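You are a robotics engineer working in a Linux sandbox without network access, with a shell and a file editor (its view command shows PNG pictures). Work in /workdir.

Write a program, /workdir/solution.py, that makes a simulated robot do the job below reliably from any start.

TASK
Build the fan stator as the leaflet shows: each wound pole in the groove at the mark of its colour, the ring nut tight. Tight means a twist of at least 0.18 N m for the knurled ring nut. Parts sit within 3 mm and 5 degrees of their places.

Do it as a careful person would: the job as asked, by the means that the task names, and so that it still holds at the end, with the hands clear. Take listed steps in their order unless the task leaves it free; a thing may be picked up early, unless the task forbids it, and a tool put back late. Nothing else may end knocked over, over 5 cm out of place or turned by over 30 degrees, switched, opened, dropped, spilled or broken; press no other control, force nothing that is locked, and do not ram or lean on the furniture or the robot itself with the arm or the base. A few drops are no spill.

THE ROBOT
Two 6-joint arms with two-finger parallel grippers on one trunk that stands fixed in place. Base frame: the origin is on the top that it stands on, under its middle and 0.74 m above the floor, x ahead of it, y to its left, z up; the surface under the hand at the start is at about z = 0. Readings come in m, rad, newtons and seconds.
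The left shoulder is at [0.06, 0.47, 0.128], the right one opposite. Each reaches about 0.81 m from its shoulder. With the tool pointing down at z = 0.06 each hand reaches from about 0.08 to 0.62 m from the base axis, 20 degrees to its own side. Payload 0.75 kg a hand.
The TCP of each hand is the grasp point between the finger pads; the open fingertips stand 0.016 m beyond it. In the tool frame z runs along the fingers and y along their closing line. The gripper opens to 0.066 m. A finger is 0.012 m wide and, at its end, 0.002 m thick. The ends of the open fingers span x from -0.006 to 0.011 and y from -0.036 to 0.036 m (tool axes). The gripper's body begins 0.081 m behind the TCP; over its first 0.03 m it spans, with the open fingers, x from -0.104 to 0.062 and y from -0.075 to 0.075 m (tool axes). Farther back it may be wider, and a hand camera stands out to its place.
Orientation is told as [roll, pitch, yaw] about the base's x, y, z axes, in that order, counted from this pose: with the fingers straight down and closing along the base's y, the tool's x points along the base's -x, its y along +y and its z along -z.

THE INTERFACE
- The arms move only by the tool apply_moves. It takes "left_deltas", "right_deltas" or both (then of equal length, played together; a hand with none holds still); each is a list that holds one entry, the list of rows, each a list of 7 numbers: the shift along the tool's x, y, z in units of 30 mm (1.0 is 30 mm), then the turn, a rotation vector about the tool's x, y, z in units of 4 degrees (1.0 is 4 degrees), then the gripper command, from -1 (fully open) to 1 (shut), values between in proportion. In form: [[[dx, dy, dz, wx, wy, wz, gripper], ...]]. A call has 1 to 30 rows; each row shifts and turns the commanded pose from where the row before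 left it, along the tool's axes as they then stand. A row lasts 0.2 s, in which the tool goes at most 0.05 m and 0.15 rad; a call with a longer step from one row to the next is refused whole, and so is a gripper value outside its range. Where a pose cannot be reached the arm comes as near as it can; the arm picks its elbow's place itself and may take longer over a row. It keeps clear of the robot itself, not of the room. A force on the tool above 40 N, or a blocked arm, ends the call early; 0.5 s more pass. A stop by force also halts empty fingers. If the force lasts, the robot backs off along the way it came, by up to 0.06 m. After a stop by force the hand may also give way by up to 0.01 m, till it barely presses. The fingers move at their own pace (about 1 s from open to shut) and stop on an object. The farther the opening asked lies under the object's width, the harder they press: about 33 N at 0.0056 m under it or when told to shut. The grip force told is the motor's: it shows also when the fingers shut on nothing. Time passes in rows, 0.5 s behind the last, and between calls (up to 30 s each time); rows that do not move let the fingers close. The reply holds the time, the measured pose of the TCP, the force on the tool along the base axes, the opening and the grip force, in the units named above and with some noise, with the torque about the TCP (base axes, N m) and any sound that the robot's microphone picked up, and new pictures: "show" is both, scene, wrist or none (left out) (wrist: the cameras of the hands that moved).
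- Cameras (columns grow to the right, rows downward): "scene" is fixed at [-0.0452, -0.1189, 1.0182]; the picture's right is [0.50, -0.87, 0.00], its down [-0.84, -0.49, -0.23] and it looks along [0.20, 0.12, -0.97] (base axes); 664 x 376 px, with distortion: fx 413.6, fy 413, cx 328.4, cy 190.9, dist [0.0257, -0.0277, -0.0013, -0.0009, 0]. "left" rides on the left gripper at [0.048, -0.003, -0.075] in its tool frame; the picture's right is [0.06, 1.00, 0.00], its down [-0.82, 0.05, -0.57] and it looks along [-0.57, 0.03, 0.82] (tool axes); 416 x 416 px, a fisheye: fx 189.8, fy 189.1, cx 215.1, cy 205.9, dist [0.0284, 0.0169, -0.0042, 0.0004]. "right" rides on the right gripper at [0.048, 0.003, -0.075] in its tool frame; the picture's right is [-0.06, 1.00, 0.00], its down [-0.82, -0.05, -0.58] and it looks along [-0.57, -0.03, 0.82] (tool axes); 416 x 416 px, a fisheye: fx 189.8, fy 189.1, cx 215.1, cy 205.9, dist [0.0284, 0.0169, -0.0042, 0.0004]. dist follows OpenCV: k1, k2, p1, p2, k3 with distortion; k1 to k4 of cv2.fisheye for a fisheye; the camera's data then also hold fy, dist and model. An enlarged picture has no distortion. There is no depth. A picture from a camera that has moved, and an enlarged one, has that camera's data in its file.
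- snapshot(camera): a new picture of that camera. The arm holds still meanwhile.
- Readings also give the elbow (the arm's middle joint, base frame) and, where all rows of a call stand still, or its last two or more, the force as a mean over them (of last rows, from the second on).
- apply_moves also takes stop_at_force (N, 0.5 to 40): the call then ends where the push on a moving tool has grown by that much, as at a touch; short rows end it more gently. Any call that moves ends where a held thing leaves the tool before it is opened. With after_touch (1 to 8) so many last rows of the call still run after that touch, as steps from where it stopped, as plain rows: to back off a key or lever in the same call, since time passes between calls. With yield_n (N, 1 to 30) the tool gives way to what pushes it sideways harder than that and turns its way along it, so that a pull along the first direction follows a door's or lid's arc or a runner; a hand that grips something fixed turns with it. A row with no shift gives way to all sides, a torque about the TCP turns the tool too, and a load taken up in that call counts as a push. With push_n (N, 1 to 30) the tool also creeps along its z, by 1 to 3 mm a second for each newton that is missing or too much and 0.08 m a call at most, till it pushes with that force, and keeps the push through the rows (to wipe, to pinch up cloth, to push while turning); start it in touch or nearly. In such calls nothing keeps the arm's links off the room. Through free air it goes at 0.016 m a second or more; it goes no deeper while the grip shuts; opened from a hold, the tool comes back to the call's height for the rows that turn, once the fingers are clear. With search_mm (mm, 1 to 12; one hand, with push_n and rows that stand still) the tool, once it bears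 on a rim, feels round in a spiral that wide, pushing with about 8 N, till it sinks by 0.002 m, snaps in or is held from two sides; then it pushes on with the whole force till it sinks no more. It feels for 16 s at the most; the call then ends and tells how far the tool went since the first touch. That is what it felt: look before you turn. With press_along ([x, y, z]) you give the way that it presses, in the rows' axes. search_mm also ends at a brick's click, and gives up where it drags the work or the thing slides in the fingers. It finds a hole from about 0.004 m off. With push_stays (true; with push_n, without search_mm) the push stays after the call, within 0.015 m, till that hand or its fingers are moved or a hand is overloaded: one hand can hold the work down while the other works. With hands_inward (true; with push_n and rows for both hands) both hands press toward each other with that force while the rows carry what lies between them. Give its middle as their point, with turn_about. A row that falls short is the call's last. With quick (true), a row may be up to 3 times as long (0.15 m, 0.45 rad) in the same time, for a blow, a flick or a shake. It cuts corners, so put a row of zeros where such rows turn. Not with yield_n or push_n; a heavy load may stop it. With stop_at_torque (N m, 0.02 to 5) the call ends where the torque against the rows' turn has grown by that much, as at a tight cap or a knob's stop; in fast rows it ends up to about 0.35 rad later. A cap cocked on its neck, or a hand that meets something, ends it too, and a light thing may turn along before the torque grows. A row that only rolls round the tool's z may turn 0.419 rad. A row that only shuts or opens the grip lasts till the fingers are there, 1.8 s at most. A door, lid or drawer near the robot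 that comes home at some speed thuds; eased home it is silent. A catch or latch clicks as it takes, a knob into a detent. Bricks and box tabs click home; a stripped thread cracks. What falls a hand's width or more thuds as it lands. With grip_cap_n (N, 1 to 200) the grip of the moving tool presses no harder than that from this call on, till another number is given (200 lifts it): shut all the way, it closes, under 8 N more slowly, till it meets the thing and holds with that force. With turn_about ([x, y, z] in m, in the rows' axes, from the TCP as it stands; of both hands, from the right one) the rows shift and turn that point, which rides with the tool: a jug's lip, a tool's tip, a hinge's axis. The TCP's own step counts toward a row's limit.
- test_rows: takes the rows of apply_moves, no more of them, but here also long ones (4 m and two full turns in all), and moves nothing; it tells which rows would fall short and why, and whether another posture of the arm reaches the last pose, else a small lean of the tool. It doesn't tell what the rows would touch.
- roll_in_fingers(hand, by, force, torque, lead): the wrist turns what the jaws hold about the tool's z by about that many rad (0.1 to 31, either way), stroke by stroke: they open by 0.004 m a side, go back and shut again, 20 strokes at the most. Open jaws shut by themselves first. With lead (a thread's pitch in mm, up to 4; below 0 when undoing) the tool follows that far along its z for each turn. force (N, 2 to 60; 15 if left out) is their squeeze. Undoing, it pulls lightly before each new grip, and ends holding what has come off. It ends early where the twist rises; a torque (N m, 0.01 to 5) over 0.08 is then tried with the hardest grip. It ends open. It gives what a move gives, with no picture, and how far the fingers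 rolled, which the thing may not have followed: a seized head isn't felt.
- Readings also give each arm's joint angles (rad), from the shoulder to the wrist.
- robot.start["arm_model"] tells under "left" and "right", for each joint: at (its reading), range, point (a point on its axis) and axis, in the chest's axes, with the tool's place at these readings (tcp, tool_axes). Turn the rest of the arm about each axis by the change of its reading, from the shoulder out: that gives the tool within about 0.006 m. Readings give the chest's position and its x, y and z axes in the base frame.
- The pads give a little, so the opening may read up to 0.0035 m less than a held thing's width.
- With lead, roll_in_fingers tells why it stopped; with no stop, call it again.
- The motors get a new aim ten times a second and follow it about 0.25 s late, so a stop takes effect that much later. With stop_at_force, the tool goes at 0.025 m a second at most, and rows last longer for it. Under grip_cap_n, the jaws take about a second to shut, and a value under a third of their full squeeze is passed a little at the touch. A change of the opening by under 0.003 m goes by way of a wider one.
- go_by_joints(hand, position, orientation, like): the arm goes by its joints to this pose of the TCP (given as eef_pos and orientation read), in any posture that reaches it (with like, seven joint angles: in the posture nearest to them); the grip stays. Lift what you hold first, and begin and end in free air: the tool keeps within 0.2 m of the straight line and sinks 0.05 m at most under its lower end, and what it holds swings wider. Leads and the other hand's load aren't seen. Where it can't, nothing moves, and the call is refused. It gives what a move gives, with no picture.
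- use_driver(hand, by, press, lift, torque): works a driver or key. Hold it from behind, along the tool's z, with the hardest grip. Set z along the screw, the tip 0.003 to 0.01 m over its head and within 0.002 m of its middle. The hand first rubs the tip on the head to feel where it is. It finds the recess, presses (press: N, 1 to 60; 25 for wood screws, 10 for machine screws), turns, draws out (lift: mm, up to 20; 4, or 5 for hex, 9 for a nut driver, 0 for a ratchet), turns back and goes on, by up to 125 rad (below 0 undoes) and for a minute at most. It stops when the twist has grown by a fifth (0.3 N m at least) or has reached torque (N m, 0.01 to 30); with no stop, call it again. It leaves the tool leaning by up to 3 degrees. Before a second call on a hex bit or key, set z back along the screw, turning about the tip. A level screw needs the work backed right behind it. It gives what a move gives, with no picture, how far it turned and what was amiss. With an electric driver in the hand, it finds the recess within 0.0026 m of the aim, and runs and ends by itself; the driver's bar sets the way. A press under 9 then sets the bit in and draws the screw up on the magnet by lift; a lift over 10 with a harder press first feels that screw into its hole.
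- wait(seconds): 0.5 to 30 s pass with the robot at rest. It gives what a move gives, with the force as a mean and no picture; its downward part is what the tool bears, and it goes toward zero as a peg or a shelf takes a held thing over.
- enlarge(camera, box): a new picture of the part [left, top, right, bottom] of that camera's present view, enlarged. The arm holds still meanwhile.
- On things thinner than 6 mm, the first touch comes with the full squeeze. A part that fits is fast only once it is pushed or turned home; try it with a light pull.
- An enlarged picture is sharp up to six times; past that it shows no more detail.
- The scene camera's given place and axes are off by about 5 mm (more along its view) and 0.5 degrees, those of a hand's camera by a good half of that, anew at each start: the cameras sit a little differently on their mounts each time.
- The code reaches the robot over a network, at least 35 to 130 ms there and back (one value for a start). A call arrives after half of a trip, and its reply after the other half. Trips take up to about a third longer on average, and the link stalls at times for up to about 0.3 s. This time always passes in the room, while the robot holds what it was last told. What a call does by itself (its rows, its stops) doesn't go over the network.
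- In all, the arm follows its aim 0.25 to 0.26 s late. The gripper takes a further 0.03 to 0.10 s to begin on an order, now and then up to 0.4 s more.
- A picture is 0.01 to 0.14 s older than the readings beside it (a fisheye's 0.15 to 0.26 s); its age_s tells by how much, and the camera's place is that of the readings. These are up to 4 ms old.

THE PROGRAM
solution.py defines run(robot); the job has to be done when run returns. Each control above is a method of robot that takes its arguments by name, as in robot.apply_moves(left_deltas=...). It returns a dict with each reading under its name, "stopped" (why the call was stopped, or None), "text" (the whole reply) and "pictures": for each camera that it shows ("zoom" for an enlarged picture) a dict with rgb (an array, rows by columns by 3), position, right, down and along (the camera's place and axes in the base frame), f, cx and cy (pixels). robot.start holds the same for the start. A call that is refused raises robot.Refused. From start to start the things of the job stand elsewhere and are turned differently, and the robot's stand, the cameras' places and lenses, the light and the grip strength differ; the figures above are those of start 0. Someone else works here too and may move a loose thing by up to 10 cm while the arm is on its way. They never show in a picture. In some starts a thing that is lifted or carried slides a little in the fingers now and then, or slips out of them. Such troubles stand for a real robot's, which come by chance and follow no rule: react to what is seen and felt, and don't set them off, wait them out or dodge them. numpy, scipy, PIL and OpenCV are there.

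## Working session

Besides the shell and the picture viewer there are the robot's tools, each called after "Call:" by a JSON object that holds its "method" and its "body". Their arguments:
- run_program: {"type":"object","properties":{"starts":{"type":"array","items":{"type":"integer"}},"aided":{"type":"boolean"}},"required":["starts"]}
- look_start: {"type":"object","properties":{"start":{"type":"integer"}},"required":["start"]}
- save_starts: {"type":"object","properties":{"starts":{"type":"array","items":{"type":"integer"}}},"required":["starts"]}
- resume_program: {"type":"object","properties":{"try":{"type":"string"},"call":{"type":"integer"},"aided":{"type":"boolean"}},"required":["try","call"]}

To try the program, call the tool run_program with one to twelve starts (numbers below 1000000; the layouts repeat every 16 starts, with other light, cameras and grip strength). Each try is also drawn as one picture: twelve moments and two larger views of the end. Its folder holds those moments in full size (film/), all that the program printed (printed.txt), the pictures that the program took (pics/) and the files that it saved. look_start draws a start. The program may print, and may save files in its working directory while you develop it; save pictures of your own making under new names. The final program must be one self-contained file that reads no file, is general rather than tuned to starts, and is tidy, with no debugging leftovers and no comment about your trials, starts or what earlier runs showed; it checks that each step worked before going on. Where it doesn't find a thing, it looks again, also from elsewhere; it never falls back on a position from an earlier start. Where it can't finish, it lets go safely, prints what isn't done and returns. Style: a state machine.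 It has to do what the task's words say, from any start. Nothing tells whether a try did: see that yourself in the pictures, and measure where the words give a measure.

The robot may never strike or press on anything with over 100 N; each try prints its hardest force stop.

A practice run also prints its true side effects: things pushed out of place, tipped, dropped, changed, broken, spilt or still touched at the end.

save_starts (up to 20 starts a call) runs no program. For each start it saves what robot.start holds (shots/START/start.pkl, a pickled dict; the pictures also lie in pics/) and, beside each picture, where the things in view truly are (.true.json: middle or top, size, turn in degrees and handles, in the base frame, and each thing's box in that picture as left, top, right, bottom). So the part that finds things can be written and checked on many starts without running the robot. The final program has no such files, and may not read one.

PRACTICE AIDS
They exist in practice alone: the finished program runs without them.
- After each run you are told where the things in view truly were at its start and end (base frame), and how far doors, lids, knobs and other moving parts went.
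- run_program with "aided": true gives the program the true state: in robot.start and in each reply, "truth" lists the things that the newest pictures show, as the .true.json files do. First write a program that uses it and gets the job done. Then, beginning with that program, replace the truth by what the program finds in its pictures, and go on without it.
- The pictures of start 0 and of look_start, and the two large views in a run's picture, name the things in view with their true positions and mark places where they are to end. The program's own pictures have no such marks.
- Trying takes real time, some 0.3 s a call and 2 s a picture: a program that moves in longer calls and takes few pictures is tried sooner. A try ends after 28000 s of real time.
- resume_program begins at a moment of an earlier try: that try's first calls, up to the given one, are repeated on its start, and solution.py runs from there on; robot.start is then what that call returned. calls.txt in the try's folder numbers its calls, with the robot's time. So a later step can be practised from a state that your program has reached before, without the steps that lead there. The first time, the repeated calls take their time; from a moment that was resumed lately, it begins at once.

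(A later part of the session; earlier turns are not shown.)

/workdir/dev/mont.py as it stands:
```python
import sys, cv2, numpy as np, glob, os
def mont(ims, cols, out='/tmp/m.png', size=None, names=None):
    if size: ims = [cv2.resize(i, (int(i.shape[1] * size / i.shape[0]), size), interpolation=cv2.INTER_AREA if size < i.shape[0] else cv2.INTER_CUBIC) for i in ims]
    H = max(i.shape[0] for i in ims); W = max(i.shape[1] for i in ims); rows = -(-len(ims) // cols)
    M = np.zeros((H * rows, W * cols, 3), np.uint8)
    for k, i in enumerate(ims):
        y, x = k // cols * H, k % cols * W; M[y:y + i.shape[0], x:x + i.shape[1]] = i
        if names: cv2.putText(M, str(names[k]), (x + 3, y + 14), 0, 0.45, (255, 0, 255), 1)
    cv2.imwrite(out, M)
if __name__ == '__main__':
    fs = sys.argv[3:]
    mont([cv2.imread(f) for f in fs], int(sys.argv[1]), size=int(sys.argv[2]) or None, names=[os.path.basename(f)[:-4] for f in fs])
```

Call:
{"method": "resume_program", "body": {"try": "051_start30", "call": 313, "aided": true}}

```text
start 30: the program ran to its end; ended at 486 s after 27 calls; force stops 0; side effects: poles ring is still touched; picture: runs/052_start30/film.png
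truly, at the start (base frame, m): red wound pole middle [0.242, 0.151, 0.031], turned -75.0 degrees; yellow wound pole middle [0.081, 0.319, 0.023], turned -37.0 degrees; blue wound pole middle [0.086, -0.277, 0.019], turned 87.0 degrees; red wound pole middle [0.158, 0.107, 0.031], turned -140.0 degrees; yellow wound pole middle [0.196, -0.3, 0.031], turned 98.0 degrees; blue wound pole middle [0.373, 0.318, 0.023], turned -12.0 degrees; red wound pole middle [0.064, -0.167, 0.023], turned 31.0 degrees; yellow wound pole middle [0.262, 0.067, 0.031], turned 75.0 degrees; blue wound pole middle [0.03, 0.182, 0.023], turned -118.0 degrees; connection ring middle [0.245, -0.229, 0.013], turned -74.0 degrees; knurled ring nut middle [0.257, -0.303, 0.015], turned 82.0 degrees; varnish tin middle [0.59, 0.47, 0.06], turned -78.0 degrees; flux tin middle [0.54, -0.64, 0.018], turned -78.0 degrees; grease tin middle [0.61, -0.56, 0.03], turned -78.0 degrees; ring board middle [0.22, -0.275, 0.004], turned -90.0 degrees; pole board middle [0.239, 0.155, 0.004], turned -99.0 degrees
truly, at the end (base frame, m): red wound pole middle [0.24, -0.094, 0.041], turned -60.0 degrees; yellow wound pole middle [0.08, 0.265, 0.023], turned -35.0 degrees; blue wound pole middle [0.086, -0.277, 0.019], turned 87.0 degrees; red wound pole middle [0.181, -0.06, 0.041], turned -180.0 degrees; yellow wound pole middle [0.257, -0.073, 0.041], turned -19.0 degrees; blue wound pole middle [0.373, 0.319, 0.023], turned -12.0 degrees; red wound pole middle [0.24, -0.026, 0.041], turned 60.0 degrees; yellow wound pole middle [0.19, -0.085, 0.041], turned -140.0 degrees; blue wound pole middle [0.03, 0.182, 0.023], turned -118.0 degrees; connection ring middle [0.353, 0.247, 0.114], turned -109.0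 degrees; pole board middle [0.239, 0.155, 0.004], turned -99.0 degrees; stator leaflet middle [0.485, -0.041, 0.133], turned -87.0 degrees; stator hub stand middle [0.22, -0.06, 0.034], turned -90.0 degrees; varnish tin middle [0.59, 0.47, 0.06], turned -78.0 degrees
```

```bash
cd /workdir; cut -c1-240 runs/052_start30/log.txt; cd runs/052_start30; python /workdir/dev/mont.py 5 250 v*.png
```

```text
[313 t447]   STROKE blue pole slope 18 tip R 0.845 z 0.042 top R 0.840..0.854 z 0.045 [1.18 1.21 0.53 0.05 0.15 -1.63]
[315 t454]   track blue pole True 0.35 [377.2 314.6 22.6] up [0.01 0.00 1.00] true-err [4 -3 -0] tilt 0
[315 t454]   STROKE blue pole slope 18 tip R 0.846 z 0.042 top R 0.841..0.854 z 0.045 [1.18 1.21 0.53 0.05 0.15 -1.63]
[316 t454] hover tipR 842.1 z 84.2 op 0.0088 F None q [1.177 1.129 0.545 0.064 0.211 -1.613] lag [2 2 24 4 -5 -5] [('blue', [0.373, 0.318, 0.023], 0), ('conn', [0.37, 0.288, 0.097], 18)]
[318 t458] 0 0.70 tipR 846.5 z 65.7 op 0.0088 F [-3.4, -4.0, 1.1] q [1.175 1.185 0.509 0.079 0.175 -1.633] lag [-2 7 14 8 11 -13] [('blue', [0.373, 0.318, 0.023], 0), ('conn', [0.373, 0.292, 0.078], 18)]
[320 t460] 0 0.85 tipR 845.6 z 55.4 op 0.0088 F [0.8, 1.7, 0.4] q [1.178 1.189 0.536 0.054 0.143 -1.608] lag [-3 1 23 -14 -9 9] [('blue', [0.373, 0.318, 0.023], 0), ('conn', [0.371, 0.292, 0.068], 18)]
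[322 t462] 0 1.00 tipR 847.6 z 54.5 op 0.0088 F [-5.0, -7.2, 0.8] q [1.179 1.208 0.507 0.100 0.146 -1.655] lag [-2 9 14 23 6 -29] [('blue', [0.373, 0.318, 0.023], 0), ('conn', [0.37, 0.294, 0.066], 17)]
[324 t464] 1 0.33 tipR 842.6 z 45.4 op 0.0088 F [4.5, 6.8, -1.3] q [1.178 1.189 0.547 0.118 0.161 -1.671] lag [-3 52 -3 52 -6 -55] [('blue', [0.373, 0.318, 0.023], 1), ('conn', [0.368, 0.29, 0.059], 19)]
[326 t467] 1 0.67 tipR 837.3 z 45.6 op 0.0088 F [3.4, 9.0, 1.0] q [1.179 1.156 0.587 0.087 0.184 -1.640] lag [-2 50 -4 25 0 -30] [('blue', [0.372, 0.315, 0.023], 7), ('conn', [0.366, 0.285, 0.06], 21)]
[328 t469] 1 1.00 tipR 830.5 z 31.5 op 0.0088 F [3.1, 6.6, -2.8] q [1.179 1.144 0.622 0.038 0.207 -1.593] lag [-1 68 -9 -18 6 13] [('blue', [0.373, 0.319, 0.023], 0), ('conn', [0.366, 0.279, 0.047], 23)]
[330 t472] 2 0.33 tipR 825.9 z 30.6 op 0.0088 F [4.3, 8.6, -2.4] q [1.178 1.122 0.649 0.069 0.226 -1.625] lag [-1 66 -5 10 2 -16] [('blue', [0.373, 0.319, 0.023], 0), ('conn', [0.363, 0.276, 0.046], 25)]
[332 t475] 2 0.67 tipR 820.2 z 28.5 op 0.0088 F [0.9, 2.9, -2.3] q [1.179 1.100 0.675 0.054 0.253 -1.606] lag [-1 65 -2 5 4 -7] [('blue', [0.373, 0.319, 0.023], 0), ('conn', [0.362, 0.271, 0.045], 27)]
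[334 t478] 2 1.00 tipR 815.5 z 30.2 op 0.0088 F [4.0, 8.4, -1.8] q [1.178 1.075 0.706 0.064 0.266 -1.615] lag [-0 60 6 19 -7 -18] [('blue', [0.373, 0.319, 0.023], 0), ('conn', [0.36, 0.266, 0.047], 28)]
[336 t480] 3 0.33 tipR 809.1 z 31.0 op 0.0088 F [3.9, 8.3, -2.6] q [1.177 1.049 0.730 0.047 0.298 -1.602] lag [-2 55 16 5 -15 -10] [('blue', [0.373, 0.319, 0.023], 0), ('conn', [0.359, 0.261, 0.048], 29)]
[338 t482] 3 0.67 tipR 800.8 z 26.9 op 0.0088 F [1.4, 4.5, -2.3] q [1.178 1.031 0.743 0.037 0.352 -1.592] lag [-2 58 14 -1 -3 -3] [('blue', [0.373, 0.319, 0.023], 0), ('conn', [0.356, 0.254, 0.045], 32)]
[340 t486] 4 1.00 tipR 792.4 z 95.2 op 0.0088 F [3.4, 7.5, -1.3] q [1.178 0.945 0.659 0.036 0.552 -1.592] lag [-2 41 42 7 -28 -12] [('blue', [0.373, 0.319, 0.023], 0), ('conn', [0.353, 0.247, 0.114], 34)]
```

View /tmp/m.png

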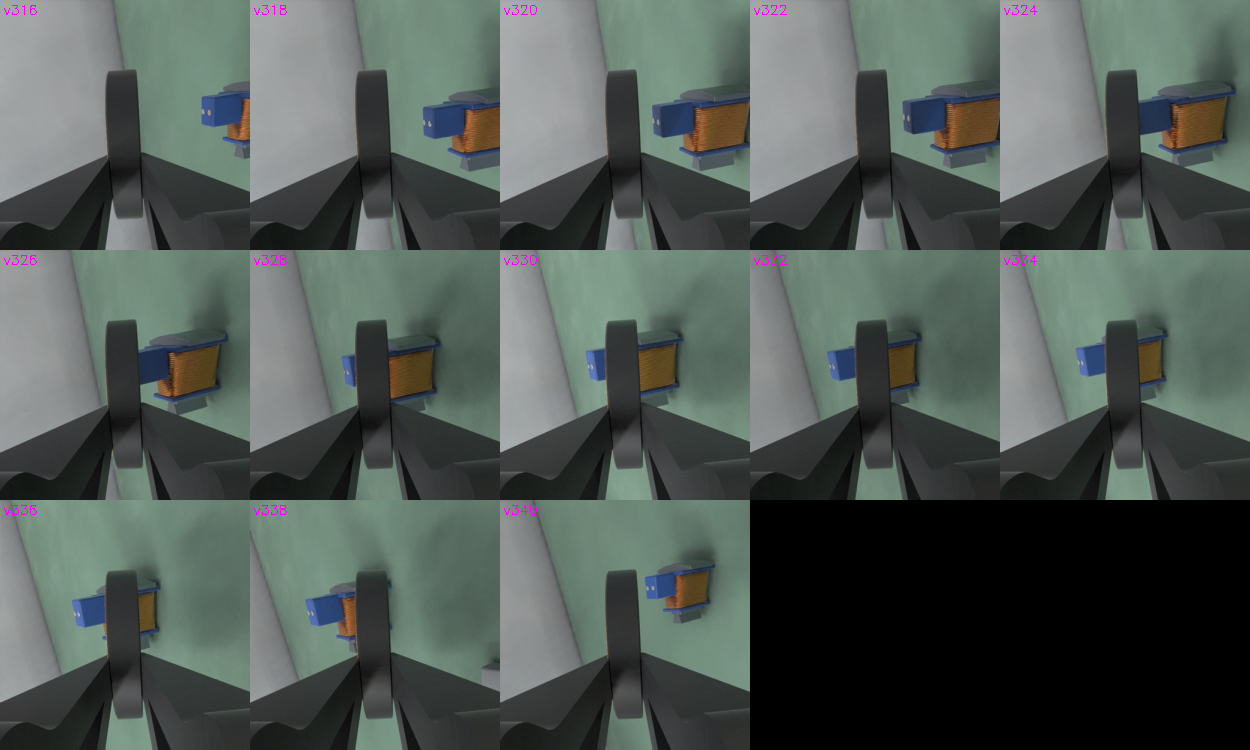

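```bash
cd /workdir; ls; wc -l src/*
```

```text
dev
keep
pics
runs
shots
solution.py
src
start0
    86 src/a_geometry.py
   187 src/b_shapes.py
   236 src/c_camera.py
   176 src/d_finders.py
   267 src/e_arm.py
    32 src/f_calibration.py
   236 src/g_bench.py
   244 src/h_lookout.py
   296 src/i_planner.py
   622 src/m_job.py
  2382 total
```

```bash
cd /workdir; cat src/i_planner.py
```

```text
# ---------------------------------------------------------------- choosing grasps and moves

# How far above its seat each part leaves the fingers, and at what height it first meets the hub.
LET_GO = {POLE: 0.0, RING: 6.5 * MM, NUT: 13.5 * MM}
FIRST_TOUCH = {POLE: 20 * MM, RING: 25 * MM, NUT: 15 * MM}
# At this height a part is lined up; a pole then clears the bobbins of its neighbours.
LINE_UP = {POLE: 38 * MM, RING: 37 * MM, NUT: 27 * MM}
RING_SEAT, NUT_SEAT = HUB_TOP, HUB_TOP + 10 * MM
MOST_LEAN = 62 * DEG
# A round part that lies upside down is turned over in two quarter turns, by way of a stand on its rim.
TURNING_TILT = 48
# A stroke of the rake: how far (mm) it has come in toward the arm, and how high it is over the part's crest.
RAKING = np.array([(3, 30), (0, -5), (15, -6), (30, -9), (50, -10), (55, 45)])
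RIM_RESTS = [heading(yaw * DEG) for yaw in range(0, 360, 40)]

# A grasp's frame is the tool's in the part's; only a firm one serves for fitting the part to the hub.
Grasp = collections.namedtuple("Grasp", "frame width opening cost firm")
# A move takes the part to its seat, given in the hub's frame, or to a stand on the bench; with neither, it serves as a rake.
Move = collections.namedtuple("Move", "cost arm part grasp stand seat")


def grasps_of(shape, centre, width, tilts, reaches, firm_tilts=(), shun=None):
    """Grasps that close along the y of the frame centre, tilted about it, by (depth, rise, cost) of the fingertips."""
    grasps = []
    for flip, tilt, (depth, rise, extra), margin in itertools.product((0, np.pi), tilts, reaches, (14 * MM, 8 * MM)):
        frame = centre @ pose(turn(Y * tilt * DEG), rise * MM * Z) @ tool_down(flip, -depth * MM * Z)
        opening = min(width + margin, WIDEST)
        points = apply(inverse(frame), shape.points)
        if shun and shun.gap(apply(frame, fingers(width).corners)).min() < 2.6 * MM:
            continue
        if all(fingers(gap).gap(points).min() > 1.4 * MM for gap in (width + 4 * MM, opening)):
            firm = tilt in firm_tilts and rise == 0
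            if firm and shape is NUT:
                frame = frame @ shift(FINGERTIPS * X)
            awkward = min(abs(tilt), 45) / 100 + 0.6 * (margin < 10 * MM) + 0.5 * (shape is POLE and firm and flip > 0)
            grasps.append(Grasp(frame, width, opening, extra + awkward, firm))
    return grasps


def all_grasps():
    """A pole is held by its terminal block or, only to shift it, over its body; ring and nut by their rims."""
    terminal, tilts, around = shift(np.array([47.4, 0, 38]) * MM), range(-90, 91, 15), range(0, 360, 15)
    reaches = [(5.5, 0, 0), (4.3, 0, 0.1), (3, 0, 0.2), (3, 2.5, 0.5), (0, 1.5, 0.8), (2, 5, 1.0)]
    plain = [(3, 0, 0.2), (0.5, 0, 0.5)]
    pole = (grasps_of(POLE, terminal, 11.6 * MM, tilts, reaches, (0, 15, 30), BOBBIN)
            + grasps_of(POLE, terminal @ pose(turn(Z * 90 * DEG)), 14 * MM, tilts, reaches, shun=BOBBIN)
            + grasps_of(POLE, pose(turn(X * 90 * DEG), np.array([46.5, 0, 22.5]) * MM), 45 * MM, around, plain)
            + grasps_of(POLE, pose(turn(Z * 90 * DEG), np.array([39.6, 0, 15]) * MM), 38.2 * MM, around, plain)
            + grasps_of(POLE, shift(np.array([30.3, 0, 15]) * MM), 17.8 * MM, range(-165, 0, 15), [(4, 0, 0.4), (2, 0, 0.7)]))
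    ring, nut = [], []
    for across in (turn(Z * yaw * DEG) for yaw in range(0, 180, 20)):
        for grasps, shape, width, depth, firm in ((ring, RING, 54 * MM, 2, (0, -15, 15)), (nut, NUT, 27.8 * MM, 3, (0,))):
            centre, rise = pose(across, shape.centre), 8.7 - shape.centre[2] / MM
            grasps += grasps_of(shape, centre, width, firm + (-30, 30, -90, 90, 180), [(depth, 0, 0), (0, 0, 0.4)], firm)
            for side, tilt in ((1, TURNING_TILT), (-1, 180 - TURNING_TILT)):
                grasps += grasps_of(shape, centre, width, (-tilt, tilt), [(3, side * rise, 0.2)])
    return {POLE: pole, RING: ring, NUT: nut}


def over_floor(tools):
    """Whether the hand's body stays off the bench at these frames of the tool."""
    return (tools[..., 2, :3] @ BODY_CORNERS.T).min(-1) + tools[..., 2, 3] > 8 * MM


def rests(shape):
    """Those of a shape's own directions that can point upward when it rests on the bench."""
    return POLE_RESTS if shape is POLE else [Z, -Z] + RIM_RESTS


def resting(shape, up, yaw, spot):
    """The pose of a shape that rests on the spot with this direction of its own upward."""
    rotation = turn(Z * yaw) @ (swing(up, Z) if up[2] > -1 else turn(X * np.pi))
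    return pose(rotation, spot - rotation @ shape.centre * (1, 1, 0) - Z * (shape.corners @ up).min())


def spun_like(frame, other):
    """The pose of a round part, spun about its own axis to be most like the other."""
    return pose(swing(other[:3, 2], frame[:3, 2]) @ other[:3, :3], frame[:3, 3])


def centred(hold, grasp):
    """A part's pose in the tool's frame once the closing fingers have pushed it to their middle."""
    return shift(-Y * apply(hold, grasp.frame[:3, 3])[1]) @ hold


class Planner:
    """Finds the next move: to the seat if one grasp serves at both ends, else by way of a stand on the bench."""

    def __init__(self, bench, arms):
        self.bench, self.arms, self.grasps = bench, arms, all_grasps()
        self.pinches = grasps_of(RING, pose(turn(X * 90 * DEG), RING.centre), 10 * MM, range(0, 360, 15), [(-21, 0, 0)])
        self.failed = []

    def seats(self, kind):
        """The free places of this kind, each as the list of its poses in the hub's frame."""
        if kind not in MARKS:
            return [[pose(turn(Z * yaw * DEG), Z * (RING_SEAT if kind == COPPER else NUT_SEAT)) for yaw in range(0, 360, 30)]]
        free = [k for k in range(MARKS.index(kind), GROOVES, 3) if k not in self.bench.filled()]
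        return [[pose(turn(Z * PITCH * k), DISC_TOP * Z)] for k in free]

    def stands(self, part, ups=(Z,)):
        """Poses in which the part can be put down on a free and flat spot, and what speaks against each."""
        bench = self.bench
        spots = (raster(31, 25 * MM) + bench.middle * (1, 1, 0)).reshape(-1, 3)
        spots = spots[(spots[:, 0] > 0.06) & (spots[:, 0] < bench.middle[0] + 0.12)]
        rim = np.array(circle(part.shape.radius + 4 * MM, 12)) @ np.eye(2, 3)
        heights = 20 * MM - bench.floor_gap(spots[:, None] + rim + 20 * MM * Z)
        spots[:, 2] = heights.max(1)
        room = bench.gap(spots + 20 * MM * Z, part) - part.shape.radius
        chosen = (np.ptp(heights, axis=1) < 0.5 * MM) & (room > 12 * MM)
        costs = 2 * norm(spots - part.middle) + 2 * norm(spots - bench.middle) + 30 * np.maximum(0.04 - room, 0)
        chosen &= costs <= np.sort(np.r_[costs[chosen], np.full(1001, np.inf)])[1000 // len(ups)]
        turns = np.array([resting(part.shape, up, yaw * DEG, np.zeros(3)) for up in ups for yaw in range(0, 360, 30)])
        frames = np.repeat(turns[None], chosen.sum(), 0)
        frames[..., :3, 3] += spots[chosen, None]
        return frames.reshape(-1, 4, 4), np.repeat(costs[chosen], len(turns))

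    def efforts(self, arm, frames, grasps):
        """For each pose of a part and each grasp, how awkward it is for the arm; infinite where out of reach."""
        tools = np.asarray(frames)[:, None] @ np.reshape([grasp.frame for grasp in grasps], (-1, 4, 4))
        lean = np.arccos(np.clip(-tools[..., 2, 2], -1, 1))
        costs = np.full(lean.shape, np.inf)
        near = (lean < MOST_LEAN) & (norm(tools[..., :3, 3] - arm.shoulder) < 0.82)
        near[near] = over_floor(tools[near])
        joints = arm.solve(arm.stages(tools[near]))
        room = np.minimum(joints - arm.limits[0], arm.limits[1] - joints).min((1, 2))
        usable = (room > 0.03) & (np.ptp(joints, axis=1).max(1) < 0.7)
        costs[near] = np.where(usable, 1.5 * lean[near] ** 2 + 3 * np.maximum(0.3 - room, 0), np.inf)
        return costs

    def crowding(self, arm, part, frame, grasp, placing=False):
        """How little room the hand has for this grasp of the part at this pose; infinite where it has none."""
        joints = arm.solve(arm.stages(frame @ grasp.frame))
        floor = np.clip(self.bench.floor_gap(apply(frame, part.shape.corners)).min(), -4 * MM, 2 * MM)
        opening = min(grasp.opening, grasp.width + 8 * MM) if placing else grasp.opening
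        spare = self.bench.clearance(arm, joints, opening, part, floor=floor, alone=True)
        return np.inf if spare.min() < 0 or spare[2:].min() < 4 * MM else max(0, 1 - spare.min() / (5 * MM))

    def allows(self, arm, part, frame, grasp):
        return np.isfinite(self.efforts(arm, [frame], [grasp])[0, 0]) and np.isfinite(self.crowding(arm, part, frame, grasp))

    def repeats(self, arm, tool):
        """How often the arm has failed at about this frame of the tool."""
        return sum(one is arm and norm(difference(tool, other) * np.repeat([15, 1], 3)) < 0.4 for one, other in self.failed)

    def picks(self, arm, part, frame, grasps=None):
        """The best grasps, of these or of all, by which the arm can take the part from this pose, with their costs."""
        grasps = grasps or self.grasps[part.shape]
        costs = self.efforts(arm, [frame], grasps)[0] + [grasp.cost for grasp in grasps]
        picks, served = [], []
        for index in np.argsort(costs)[:np.isfinite(costs).sum()]:
            grasp = grasps[index]
            key = tuple(grasp.frame[:3, :3].round(2).ravel())
            cost = np.inf if key in served else costs[index] + self.crowding(arm, part, frame, grasp)
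            if np.isfinite(cost):
                served.append(key)
                picks.append((cost + 1.5 * self.repeats(arm, frame @ grasp.frame), grasp))
        return picks

    def transfers(self, arm, part, picks, goals, costs=0.0):
        """Yields cost, grasp and the goal's number for the ways to put the part down, the likely best first."""
        totals = self.efforts(arm, goals, [grasp for _, grasp in picks]) + [cost for cost, _ in picks] + np.reshape(costs, (-1, 1))
        for index in np.argsort(totals, axis=None)[:min(np.isfinite(totals).sum(), 400)]:
            goal, pick = np.unravel_index(index, totals.shape)
            cost = totals[goal, pick] + self.crowding(arm, part, goals[goal], picks[pick][1], placing=True)
            if np.isfinite(cost):
                yield cost, picks[pick][1], goal

    def release_poses(self, part, seats):
        return self.bench.hub @ shift(LET_GO[part.shape] * Z) @ np.array(seats)

    def direct(self, part, frame, places):
        """For each place, the best move of the part from this pose to it, or None."""
        firm = [grasp for grasp in self.grasps[part.shape] if grasp.firm]
        picks = [(arm, self.picks(arm, part, frame, firm)) for arm in self.arms]
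        moves = []
        for seats in places:
            ways = [Move(cost, arm, part, grasp, None, seats[goal]) for arm, own in picks for cost, grasp, goal in
                    itertools.islice(self.transfers(arm, part, own, self.release_poses(part, seats)), 3)]
            moves.append(min(ways, key=lambda move: move.cost, default=None))
        return moves

    def staged(self, part, frame, places):
        """A move to an upright stand from which the part can go straight to one of the places, or None."""
        stands, costs = self.stands(part)
        firm = [grasp for grasp in self.grasps[part.shape] if grasp.firm and grasp.cost < 0.9]
        ends = self.release_poses(part, sum(places, []))
        costs += np.min([(self.efforts(arm, stands, firm) + self.efforts(arm, ends, firm).min(0)
                          + [grasp.cost for grasp in firm]).min(1) for arm in self.arms], 0)
        return self.aside(part, frame, stands, costs, lambda stand: any(self.direct(part, stand, places)))

    def twice_staged(self, part, frame, places):
        """A move to a stand, on any side of the part, from which it can be stood upright, or None."""
        stands, costs = self.stands(part, rests(part.shape))
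        onward = {tuple(grasp.frame[:3, :3].round(2).ravel()): grasp for grasp in self.grasps[part.shape]
                  if grasp.frame[2, 2] < -np.cos(MOST_LEAN) and over_floor(grasp.frame)}
        costs += np.concatenate([np.min([self.efforts(arm, some, list(onward.values())).min(1) for arm in self.arms], 0)
                                 for some in np.array_split(stands, 8)])
        return self.aside(part, frame, stands, costs, lambda stand: self.staged(part, stand, places))

    def aside(self, part, frame, stands, costs, leads_on):
        """The best move to one of the stands that passes the test, or None."""
        moves = []
        for arm in self.arms:
            tried = []
            for cost, grasp, goal in self.transfers(arm, part, self.picks(arm, part, frame), stands, costs):
                if len(tried) == 8:
                    break
                if all(norm(difference(stands[goal], other) * np.repeat([20, 1], 3)) > 0.9 for other in tried):
                    tried.append(stands[goal])
                    if leads_on(stands[goal]):
                        moves.append(Move(cost, arm, part, grasp, stands[goal], None))
                        break
        return min(moves, key=lambda move: move.cost, default=None)

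    def any_stand(self, arm, part, grasp):
        """A stand, upright if may be, for a part that the arm holds by this grasp, or None."""
        for ups in ([Z], POLE_RESTS[1:]) if part.shape is POLE else ([Z], RIM_RESTS, [-Z]):
            stands, costs = self.stands(part, ups)
            for _, _, goal in self.transfers(arm, part, [(0, grasp)], stands, costs):
                if not self.repeats(arm, stands[goal] @ grasp.frame):
                    return stands[goal]
        return None

    def next_move(self, parts):
        """The next move toward the hub for one of these parts, all of one kind, or None."""
        places = self.seats(parts[0].kind)
        table = [self.direct(part, part.frame, places) for part in parts]
        pairings = [[row[k] for row, k in zip(table, order)] for order in itertools.permutations(range(len(places)), len(parts))]
        moves = min(pairings, key=lambda pairing: sum(move.cost if move else 8 for move in pairing))
        if any(moves):
            return min(filter(None, moves), key=lambda move: move.cost)
        staged = (plan(part, part.frame, places) for plan in (self.staged, self.twice_staged) for part in parts)
        return next(filter(None, staged), None)

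    def hinders(self, other, parts):
        """Whether there would be a move for one of the parts if the other were not there."""
        self.bench.parts.remove(other)
        move = self.next_move(parts)
        self.bench.parts.append(other)
        return move is not None

    def clearing_move(self, parts):
        """A move that only takes a neighbour, or one of these parts, to a handier place; None if there is none."""
        gaps = {other: min(norm(other.middle - part.middle) for part in parts)
                for other in self.bench.parts if other.seat is None and other not in parts}
        near = sorted((other for other in gaps if gaps[other] < 0.17), key=gaps.get)
        in_the_way = [other for other in near[:4] if self.hinders(other, parts)]
        for part in in_the_way + parts + [other for other in near if gaps[other] < 0.075]:
            stands, costs = self.stands(part, rests(part.shape))
            places = stands[:, :3, 3]
            costs += 8 * np.min([np.abs(norm(places - arm.shoulder) - 0.38) for arm in self.arms], 0)
            costs += np.where(np.min([norm(places - one.middle) for one in parts], 0) < 0.14, 9, 0) + (stands[:, 2, 2] < 0.9)
            move = self.aside(part, part.frame, stands, costs, lambda stand: True)
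            if move:
                return move
        return None

    def out_of_reach(self):
        """The loose parts that lie too far off for any grasp."""
        return [part for part in self.bench.parts if part.seat is None and part.shape is not RING
                and all(norm(part.middle - arm.shoulder) > 0.7 and not self.picks(arm, part, part.frame) for arm in self.arms)]

    def raking_move(self, parts):
        """If one of the parts is out of reach: a move that pinches the ring by its faces, or stands it on its rim for that."""
        ring = next((part for part in self.bench.parts if part.shape is RING and part.seat is None), None)
        far = [part for part in self.out_of_reach() if part in parts]
        if not ring or not far:
            return None
        arm = min(self.arms, key=lambda arm: norm(arm.shoulder - far[0].middle))
        for cost, grasp in sorted(self.picks(arm, ring, ring.frame, self.pinches), key=lambda pick: pick[0]):
            return Move(cost, arm, ring, grasp, None, None)
        stands, costs = self.stands(ring, RIM_RESTS)
        return self.aside(ring, ring.frame, stands, costs, lambda stand: self.picks(arm, ring, stand, self.pinches))

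    def stroke(self, arm, part):
        """Tool frames in which the held ring comes down on a far part, draws it in and rises again; or None.

        The ring slopes down over the part's crest as steeply, and laps over it as far, as the arm's length allows.
        """
        outward, corners = unit((part.middle - arm.shoulder) * (1, 1, 0)), apply(part.frame, part.shape.corners)
        top = corners[corners[:, 2] > corners[:, 2].max() - 3 * MM]
        crest = top.mean(0) + outward * ((top - top.mean(0)) @ outward).max()
        load, rim = apply(arm.load.hold, RING.corners[::4]), apply(arm.load.hold, RING.centre) + 27 * MM * Z
        way = np.array([pose(turn(np.cross(Z, outward) * 0.3 * inward * DEG), crest + (up * Z - inward * outward) * MM)
                        for inward, up in RAKING])
        choices = sorted(itertools.product(np.arange(-15, 19), np.arange(18, 50), (1, -1)), key=lambda c: -c[0] - 0.3 * c[1])
        level = pose(np.c_[np.cross(outward, Z), -Z, outward])
        strokes = way @ np.array([level @ pose(turn(-X * slope * DEG) @ np.diag([side, side, 1]))
                                  @ shift((lap * Z - side * 5 * Y) * MM - rim) for lap, slope, side in choices])[:, None]
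        joints = arm.solve(strokes)
        usable = arm.allows(joints - arm.offsets, -0.12).all(1) & arm.allows(joints[:, [0, -1]], -0.05).all(1)
        for index in np.flatnonzero(usable)[:600:3]:
            if self.bench.clearance(arm, joints[index], arm.opening, part, load, -4 * MM).min() > 0:
                return strokes[index]
        return None
```

```bash
cd /workdir; cat src/m_job.py | head -330
```

```text
# ---------------------------------------------------------------- the job

# Places that the survey looks at, from the middle of the bench and mirrored for the right side.
SURVEY_PLACES = [(0.10, 0.25), (-0.13, 0.20), (0.0, 0.40), (-0.1, 0.0), (0.22, 0.35), (-0.25, 0.3), (0.05, 0.1)]
# The last joint's angle at the start of a stroke on the nut, and the stroke's length (rad).
STROKE_START, STROKE = -2.7, 5.4
# Twists in N m. The nut gets an ample one, or else all that the pads can give before they slip.
TIGHT_TWIST, AMPLE_TWIST, WRIST_FRICTION = 0.18, 0.29, 0.05
# A nut that sinks below this height over its seat without being turned is upside down: the thread takes it one way only.
LOWEST_BEARING = 8 * MM
MOST_TRIES = 32


class Job:
    """A state machine: each state is a method that returns the next state, or None at the end."""

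    def __init__(self, robot):
        self.robot, self.scene = robot, Eye(robot, "scene")
        self.arms = [Arm(robot, side) for side in ("left", "right")]
        self.bench = Bench(self.arms, shift(0.25 * X))
        self.lookout, self.planner = Lookout(self.bench), None
        self.chance = np.random.default_rng(0)
        self.busy = list(self.arms)
        self.move, self.resume = None, self.find_hub
        self.tries = self.fittings = self.searches = self.inspections = 0
        self.nut_heights, self.nut_twists = [], []
        self.hub_lost = False

    def step(self, state):
        try:
            return state()
        except (Halted, self.robot.Refused) as trouble:
            print("An arm was held up:", trouble)
            self.tries += 1
            return self.recover if self.tries < MOST_TRIES else self.give_up("the arms are held up again and again")

    # ------------------------------------------------------------ moves

    def reach(self, arm, frames, costs=0.0):
        """Takes the arm to the nearest of these tool frames that it can get to; returns whether there was one."""
        joints = arm.solve(np.array(frames))
        costs = np.where(arm.allows(joints), costs + np.abs(joints - arm.joints) @ (1, 1, 1, 0.4, 0.4, 0.25), np.inf)
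        order = np.argsort(costs)[:min(80, np.isfinite(costs).sum())]
        if len(order):
            order = order[self.bench.clearance(arm, joints[order], WIDEST, arm.load, floor=0.05) > 0.01]
        return any(self.travel(arm, joints[index]) for index in order[:3])

    def travel(self, arm, joints):
        way = arm.allows(joints, -0.06) and self.bench.route(arm, joints)
        if way:
            arm.follow(way)
        return bool(way)

    def park(self, arm):
        places = [tool_down(yaw * DEG, (0.34, arm.outward * y, 0.19)) for y in (0.42, 0.36) for yaw in range(-180, 180, 45)]
        parked = self.reach(arm, places, np.repeat([0, 1], 8))
        if parked and arm in self.busy:
            self.busy.remove(arm)
        return parked

    def take_turn(self, arm):
        """Clears the middle of the bench for this arm."""
        for other in self.busy[:]:
            if other is not arm and other in self.arms:
                self.park(other)
        if arm and arm not in self.busy:
            self.busy.append(arm)

    def overlook(self, arm, point, distance, whim=0.0):
        """Aims the hand's camera at the point from above; the whim makes it pick another side each time."""
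        leans = np.array([(0, 20), (0, 5), (0, 35), (0, -10), (20, 20), (-20, 20)])
        frames = arm.sightlines(point, distance, leans)
        self.take_turn(arm)
        arm.opening_asked = WIDEST
        slant = np.tile(norm(leans - leans[0]) / 30, len(frames) // len(leans))
        return self.reach(arm, frames, slant + whim * self.chance.random(len(frames)))

    def nearest_arm(self, point):
        return min(self.arms, key=lambda arm: norm(arm.shoulder - point))

    def withdraw(self, arm, opening):
        """Opens the fingers, draws them back from the part and raises the hand."""
        arm.let_go(opening)
        for frame in arm.stages(arm.tool)[1:3]:
            arm.glide(frame, 0.008, free=False)

    def sight_load(self, doubt=0.2 * MM, guided=None):
        """Measures how the part sits in the hand; returns whether it is there and held as it was taken."""
        arm = self.move.arm
        return self.move.grasp.width - arm.opening < 6 * MM and self.lookout.track_load(arm, doubt, guided)

    # ------------------------------------------------------------ getting to know the place

    def find_hub(self):
        right = self.arms[1]
        for arm in self.arms:
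            arm.synchronise()
        found = self.lookout.search_hub(self.scene)
        for attempt in range(4):
            if not found:
                self.bench.middle[1] = -0.1
                self.overlook(right, self.bench.hub[:3, 3] - 0.05 * Y * attempt, 0.33, attempt)
                found = self.lookout.search_hub(right) or self.lookout.search_hub(self.scene)
        if not found:
            return self.give_up("the hub stand was not found")
        self.bench.centre_on_hub()
        self.resume = self.clear_arms
        return self.clear_arms

    def clear_arms(self):
        for arm in self.arms[::-1] + self.arms[1:]:
            if arm in self.busy:
                self.park(arm)
        for arm in self.busy:
            print(f"The {arm.name} arm has no room to unfold and stays where it is.")
        self.arms = [arm for arm in self.arms if arm not in self.busy]
        self.resume = self.calibrate
        return self.calibrate if self.arms else self.give_up("no arm can move")

    def calibrate(self):
        calibration = Calibration(self.bench.arms, self.bench.hub)
        for arm in self.arms:
            self.take_turn(arm)
            leans = np.array(list(itertools.product((-20, 0, 20), (-5, 15, 35))))
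            visited, count, tips_found = [], 0, False
            while count < 6 and len(visited) < 12:
                frames = arm.sightlines(apply(self.bench.hub, DISC_TOP * Z), 0.24 if count else 0.27, leans)
                apart = [norm((arm.solve(frames) - joints) * (2, 2, 2, 1, 1, 0.5)) for joints in visited]
                if not self.reach(arm, frames, -6 * np.min(apart, 0) if visited else 0):
                    break
                visited.append(arm.joints)
                seen = self.lookout.sight_hub(arm)
                if seen is not None:
                    calibration.add(arm, seen)
                    self.bench.hub = calibration.hub
                    count += 1
                if count >= 4:
                    self.bench.paint(arm.snapshot())
                    tips_found = arm.find_fingertips() if count == 6 or not tips_found else True
            if count < 3:
                return self.give_up(f"the {arm.name} camera could not be calibrated")
        self.bench.centre_on_hub()
        self.bench.outline_leaflet()
        self.planner, self.resume = Planner(self.bench, self.arms), self.survey
        return self.survey

    def survey(self):
        for number, (x, y) in enumerate(SURVEY_PLACES):
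            for side in (-1, 1) if number % 2 == 0 else (1, -1):
                point = self.bench.middle + (x, side * y, 0)
                arm = self.nearest_arm(point)
                wanted = self.lookout.missing() or (number < 2 and not self.searches)
                if wanted and self.overlook(arm, point, 0.3, self.searches):
                    self.lookout.look(arm)
        self.bench.outline_leaflet()
        self.bench.outline_flats()
        self.searches += 1
        self.resume = self.choose
        return self.choose

    def refind_hub(self):
        """Looks from several sides for a hub stand that is no longer where it was."""
        self.tries += 1
        for whim in range(4):
            if whim == 1:
                self.take_turn(None)
                self.lookout.search_hub(self.scene)
            arm = self.nearest_arm(self.bench.hub[:3, 3])
            if self.overlook(arm, self.bench.hub[:3, 3], 0.28, whim) and self.lookout.spot_hub(arm):
                self.hub_lost = False
                self.lookout.look(arm)
                return self.choose
        return self.give_up("the hub stand is no longer to be found")

    # ------------------------------------------------------------ fetching a part

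    def choose(self):
        if self.hub_lost:
            return self.refind_hub
        parts = self.bench.parts
        seated = collections.Counter(part.kind for part in parts if part.seat is not None)
        kind = next((kind for kind in LEAFLET_STEPS if seated[kind] < LEAFLET_STEPS.count(kind)), None)
        if kind is None:
            return self.inspect if self.nut_done else self.visit_nut
        if kind == COPPER and not self.inspections:
            return self.inspect
        self.tries += 1
        loose = [part for part in parts if part.kind == kind and part.seat is None]
        if self.tries > MOST_TRIES:
            return self.give_up(f"a {NAMES[kind]} could not be " + ("brought to the hub" if loose else "found"))
        if not loose:
            self.tries += 6
            return self.survey
        if kind == BRASS and (np.array(self.misfit(loose[0], shift(NUT_SEAT * Z))) < (4 * MM, 20 * MM, 6 * DEG)).all():
            loose[0].seat = inverse(self.bench.hub) @ loose[0].frame
            return self.visit_nut
        self.fittings, self.nut_heights = 0, []
        self.move = self.planner.next_move(loose) or self.planner.raking_move(loose)
        if self.move:
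            return self.approach
        self.tries += 6
        for part in loose:
            arm = self.nearest_arm(part.middle)
            if self.overlook(arm, part.middle, 0.2, 1.5):
                self.lookout.check_on(arm, part)
        loose = [part for part in loose if part in parts]
        self.move = loose and (self.planner.next_move(loose) or self.planner.clearing_move(loose))
        return self.approach if self.move else self.survey

    def approach(self):
        _, arm, part, grasp, _, _ = self.move
        self.take_turn(arm)
        arm.opening_asked = grasp.opening
        planned = part.frame @ grasp.frame
        if not self.travel(arm, arm.solve(arm.stages(planned)[2])):
            self.planner.failed.append((arm, planned))
            return self.choose
        self.lookout.check_on(arm, part)
        if part not in self.bench.parts:
            return self.choose
        if part.shape is not POLE:
            part.frame = spun_like(part.frame, planned @ inverse(grasp.frame))
        moved = difference(part.frame @ grasp.frame, planned)
        unchanged = norm(moved[:3]) < 18 * MM and norm(moved[3:]) < 12 * DEG
        return self.grasp if unchanged and self.planner.allows(arm, part, part.frame, grasp) else self.choose

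    def grasp(self):
        _, arm, part, grasp, _, _ = self.move
        arm.glide(arm.stages(part.frame @ grasp.frame)[1])
        planned = part.frame @ grasp.frame
        if not self.lookout.track(arm, part) or norm(difference(part.frame @ grasp.frame, planned)[:3]) > 9 * MM:
            arm.glide(arm.stages(planned)[2])
            return self.choose
        arm.close_in(part.frame @ grasp.frame)
        arm.grip(0, grip_cap_n=200)
        if not -4.5 * MM < arm.opening - grasp.width < 3 * MM:
            self.planner.failed.append((arm, planned))
            self.withdraw(arm, grasp.opening)
            return self.choose
        arm.take(part, centred(inverse(arm.tool) @ part.frame, grasp))
        arm.glide(arm.stages(arm.tool)[3], 0.008)
        if not self.sight_load(1.5 * MM):
            self.planner.failed.append((arm, planned))
            return self.put_aside
        return self.carry if self.move.seat is not None else self.set_down if self.move.stand is not None else self.rake

    def rake(self):
        """Draws in, with the held ring, a part that no hand reaches; puts the ring down when none is left."""
        arm = self.move.arm
        for part in self.planner.out_of_reach():
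            stroke = self.planner.stroke(arm, part)
            if self.tries < MOST_TRIES - 2 and stroke is not None and self.travel(arm, arm.solve(stroke[0])):
                self.tries += 1
                stroke = self.planner.stroke(arm, part) if self.lookout.revisit(arm, part) and self.lookout.track(arm, part) else None
                if stroke is not None:
                    arm.follow(arm.solve(stroke), 0.006, free=False)
                self.lookout.check_on(arm, part)
                return self.rake if self.sight_load() else self.put_aside
        return self.put_aside

    def lose(self):
        """Looks for a part that has slipped out of the fingers."""
        _, arm, part, grasp, _, _ = self.move
        print(f"The {part.name} has slipped out of the fingers.")
        self.bench.parts.remove(part)
        arm.let_go(grasp.opening)
        arm.rise_to(0.11)
        arm.grip(WIDEST)
        if self.move.seat is not None and self.misfit(part, self.move.seat)[0] < 15 * MM:
            self.bench.parts.append(part)
            return self.check_seat
        self.lookout.look(arm)
        for point in (part.middle, self.bench.middle):
            if self.lookout.missing() and self.overlook(arm, point * (1, 1, 0), 0.26):
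                self.lookout.look(arm)
        return self.choose

    def put_aside(self):
        """Lifts a part that can't go where it was meant to, and finds a stand for it."""
        arm, part = self.move.arm, self.move.part
        if arm.opening < 1 * MM:
            return self.lose
        self.tries += 1
        arm.rise_to(arm.tool[2, 3] + SHAFT_TOP + 5 * MM - apply(part.frame, part.shape.corners)[:, 2].min())
        self.sight_load()
        stand = self.planner.any_stand(arm, part, self.move.grasp._replace(frame=inverse(part.hold)))
        if stand is None or self.tries > MOST_TRIES:
            return self.give_up(f"the {part.name} could not be put down")
        self.move = self.move._replace(stand=stand, seat=None)
        return self.set_down

    def set_down(self):
        _, arm, part, grasp, stand, _ = self.move
        if not self.travel(arm, arm.solve(arm.stages(stand @ inverse(part.hold))[3])):
            self.planner.failed.append((arm, stand @ inverse(part.hold)))
            return self.put_aside
        if not self.sight_load() and arm.opening < 1 * MM:
            return self.lose
        self.lookout.look(arm, 0.25)
        if self.bench.gap(apply(stand, part.shape.corners), part).min() < 4 * MM:
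            return self.put_aside
        arm.glide(shift(8 * MM * Z) @ stand @ inverse(part.hold))
        arm.press(3)
        self.withdraw(arm, min(grasp.opening, grasp.width + 12 * MM))
        self.lookout.check_on(arm, part)
        return self.choose

    # ------------------------------------------------------------ fitting a part to the hub

    def aim(self, height):
        """The tool's frame that puts the held part this far above its seat."""
        part = self.move.part
        play = 0.5 * MM * X * (part.shape is POLE)
        return self.bench.hub @ self.move.seat @ shift(play + height * Z) @ inverse(part.hold)

    def misfit(self, part, seat):
        """How far a part's inner end lies beside its seat, how far above it, and by what angle it is off."""
        frame = inverse(self.bench.hub @ seat) @ part.frame
        if part.shape is not POLE:
            return norm(frame[:2, 3]), frame[2, 3], np.arccos(min(frame[2, 2], 1))
        off = apply(frame, DOVETAIL) - DOVETAIL
        return norm(off[:2] - (0.4 * MM, 0)), off[2], norm(turn_vector(frame[:3, :3]))

    def measure(self):
        """Measures hub and held part from one place; returns whether both are as the move needs them."""
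        _, arm, part, _, _, seat = self.move
        self.hub_lost = not self.lookout.spot_hub(arm)
        height = self.misfit(part, seat)[1]
        guided = self.bench.hub @ seat @ shift(height * Z) if height < FIRST_TOUCH[part.shape] - 5 * MM else None
        return not self.hub_lost and self.sight_load(guided=guided)
```

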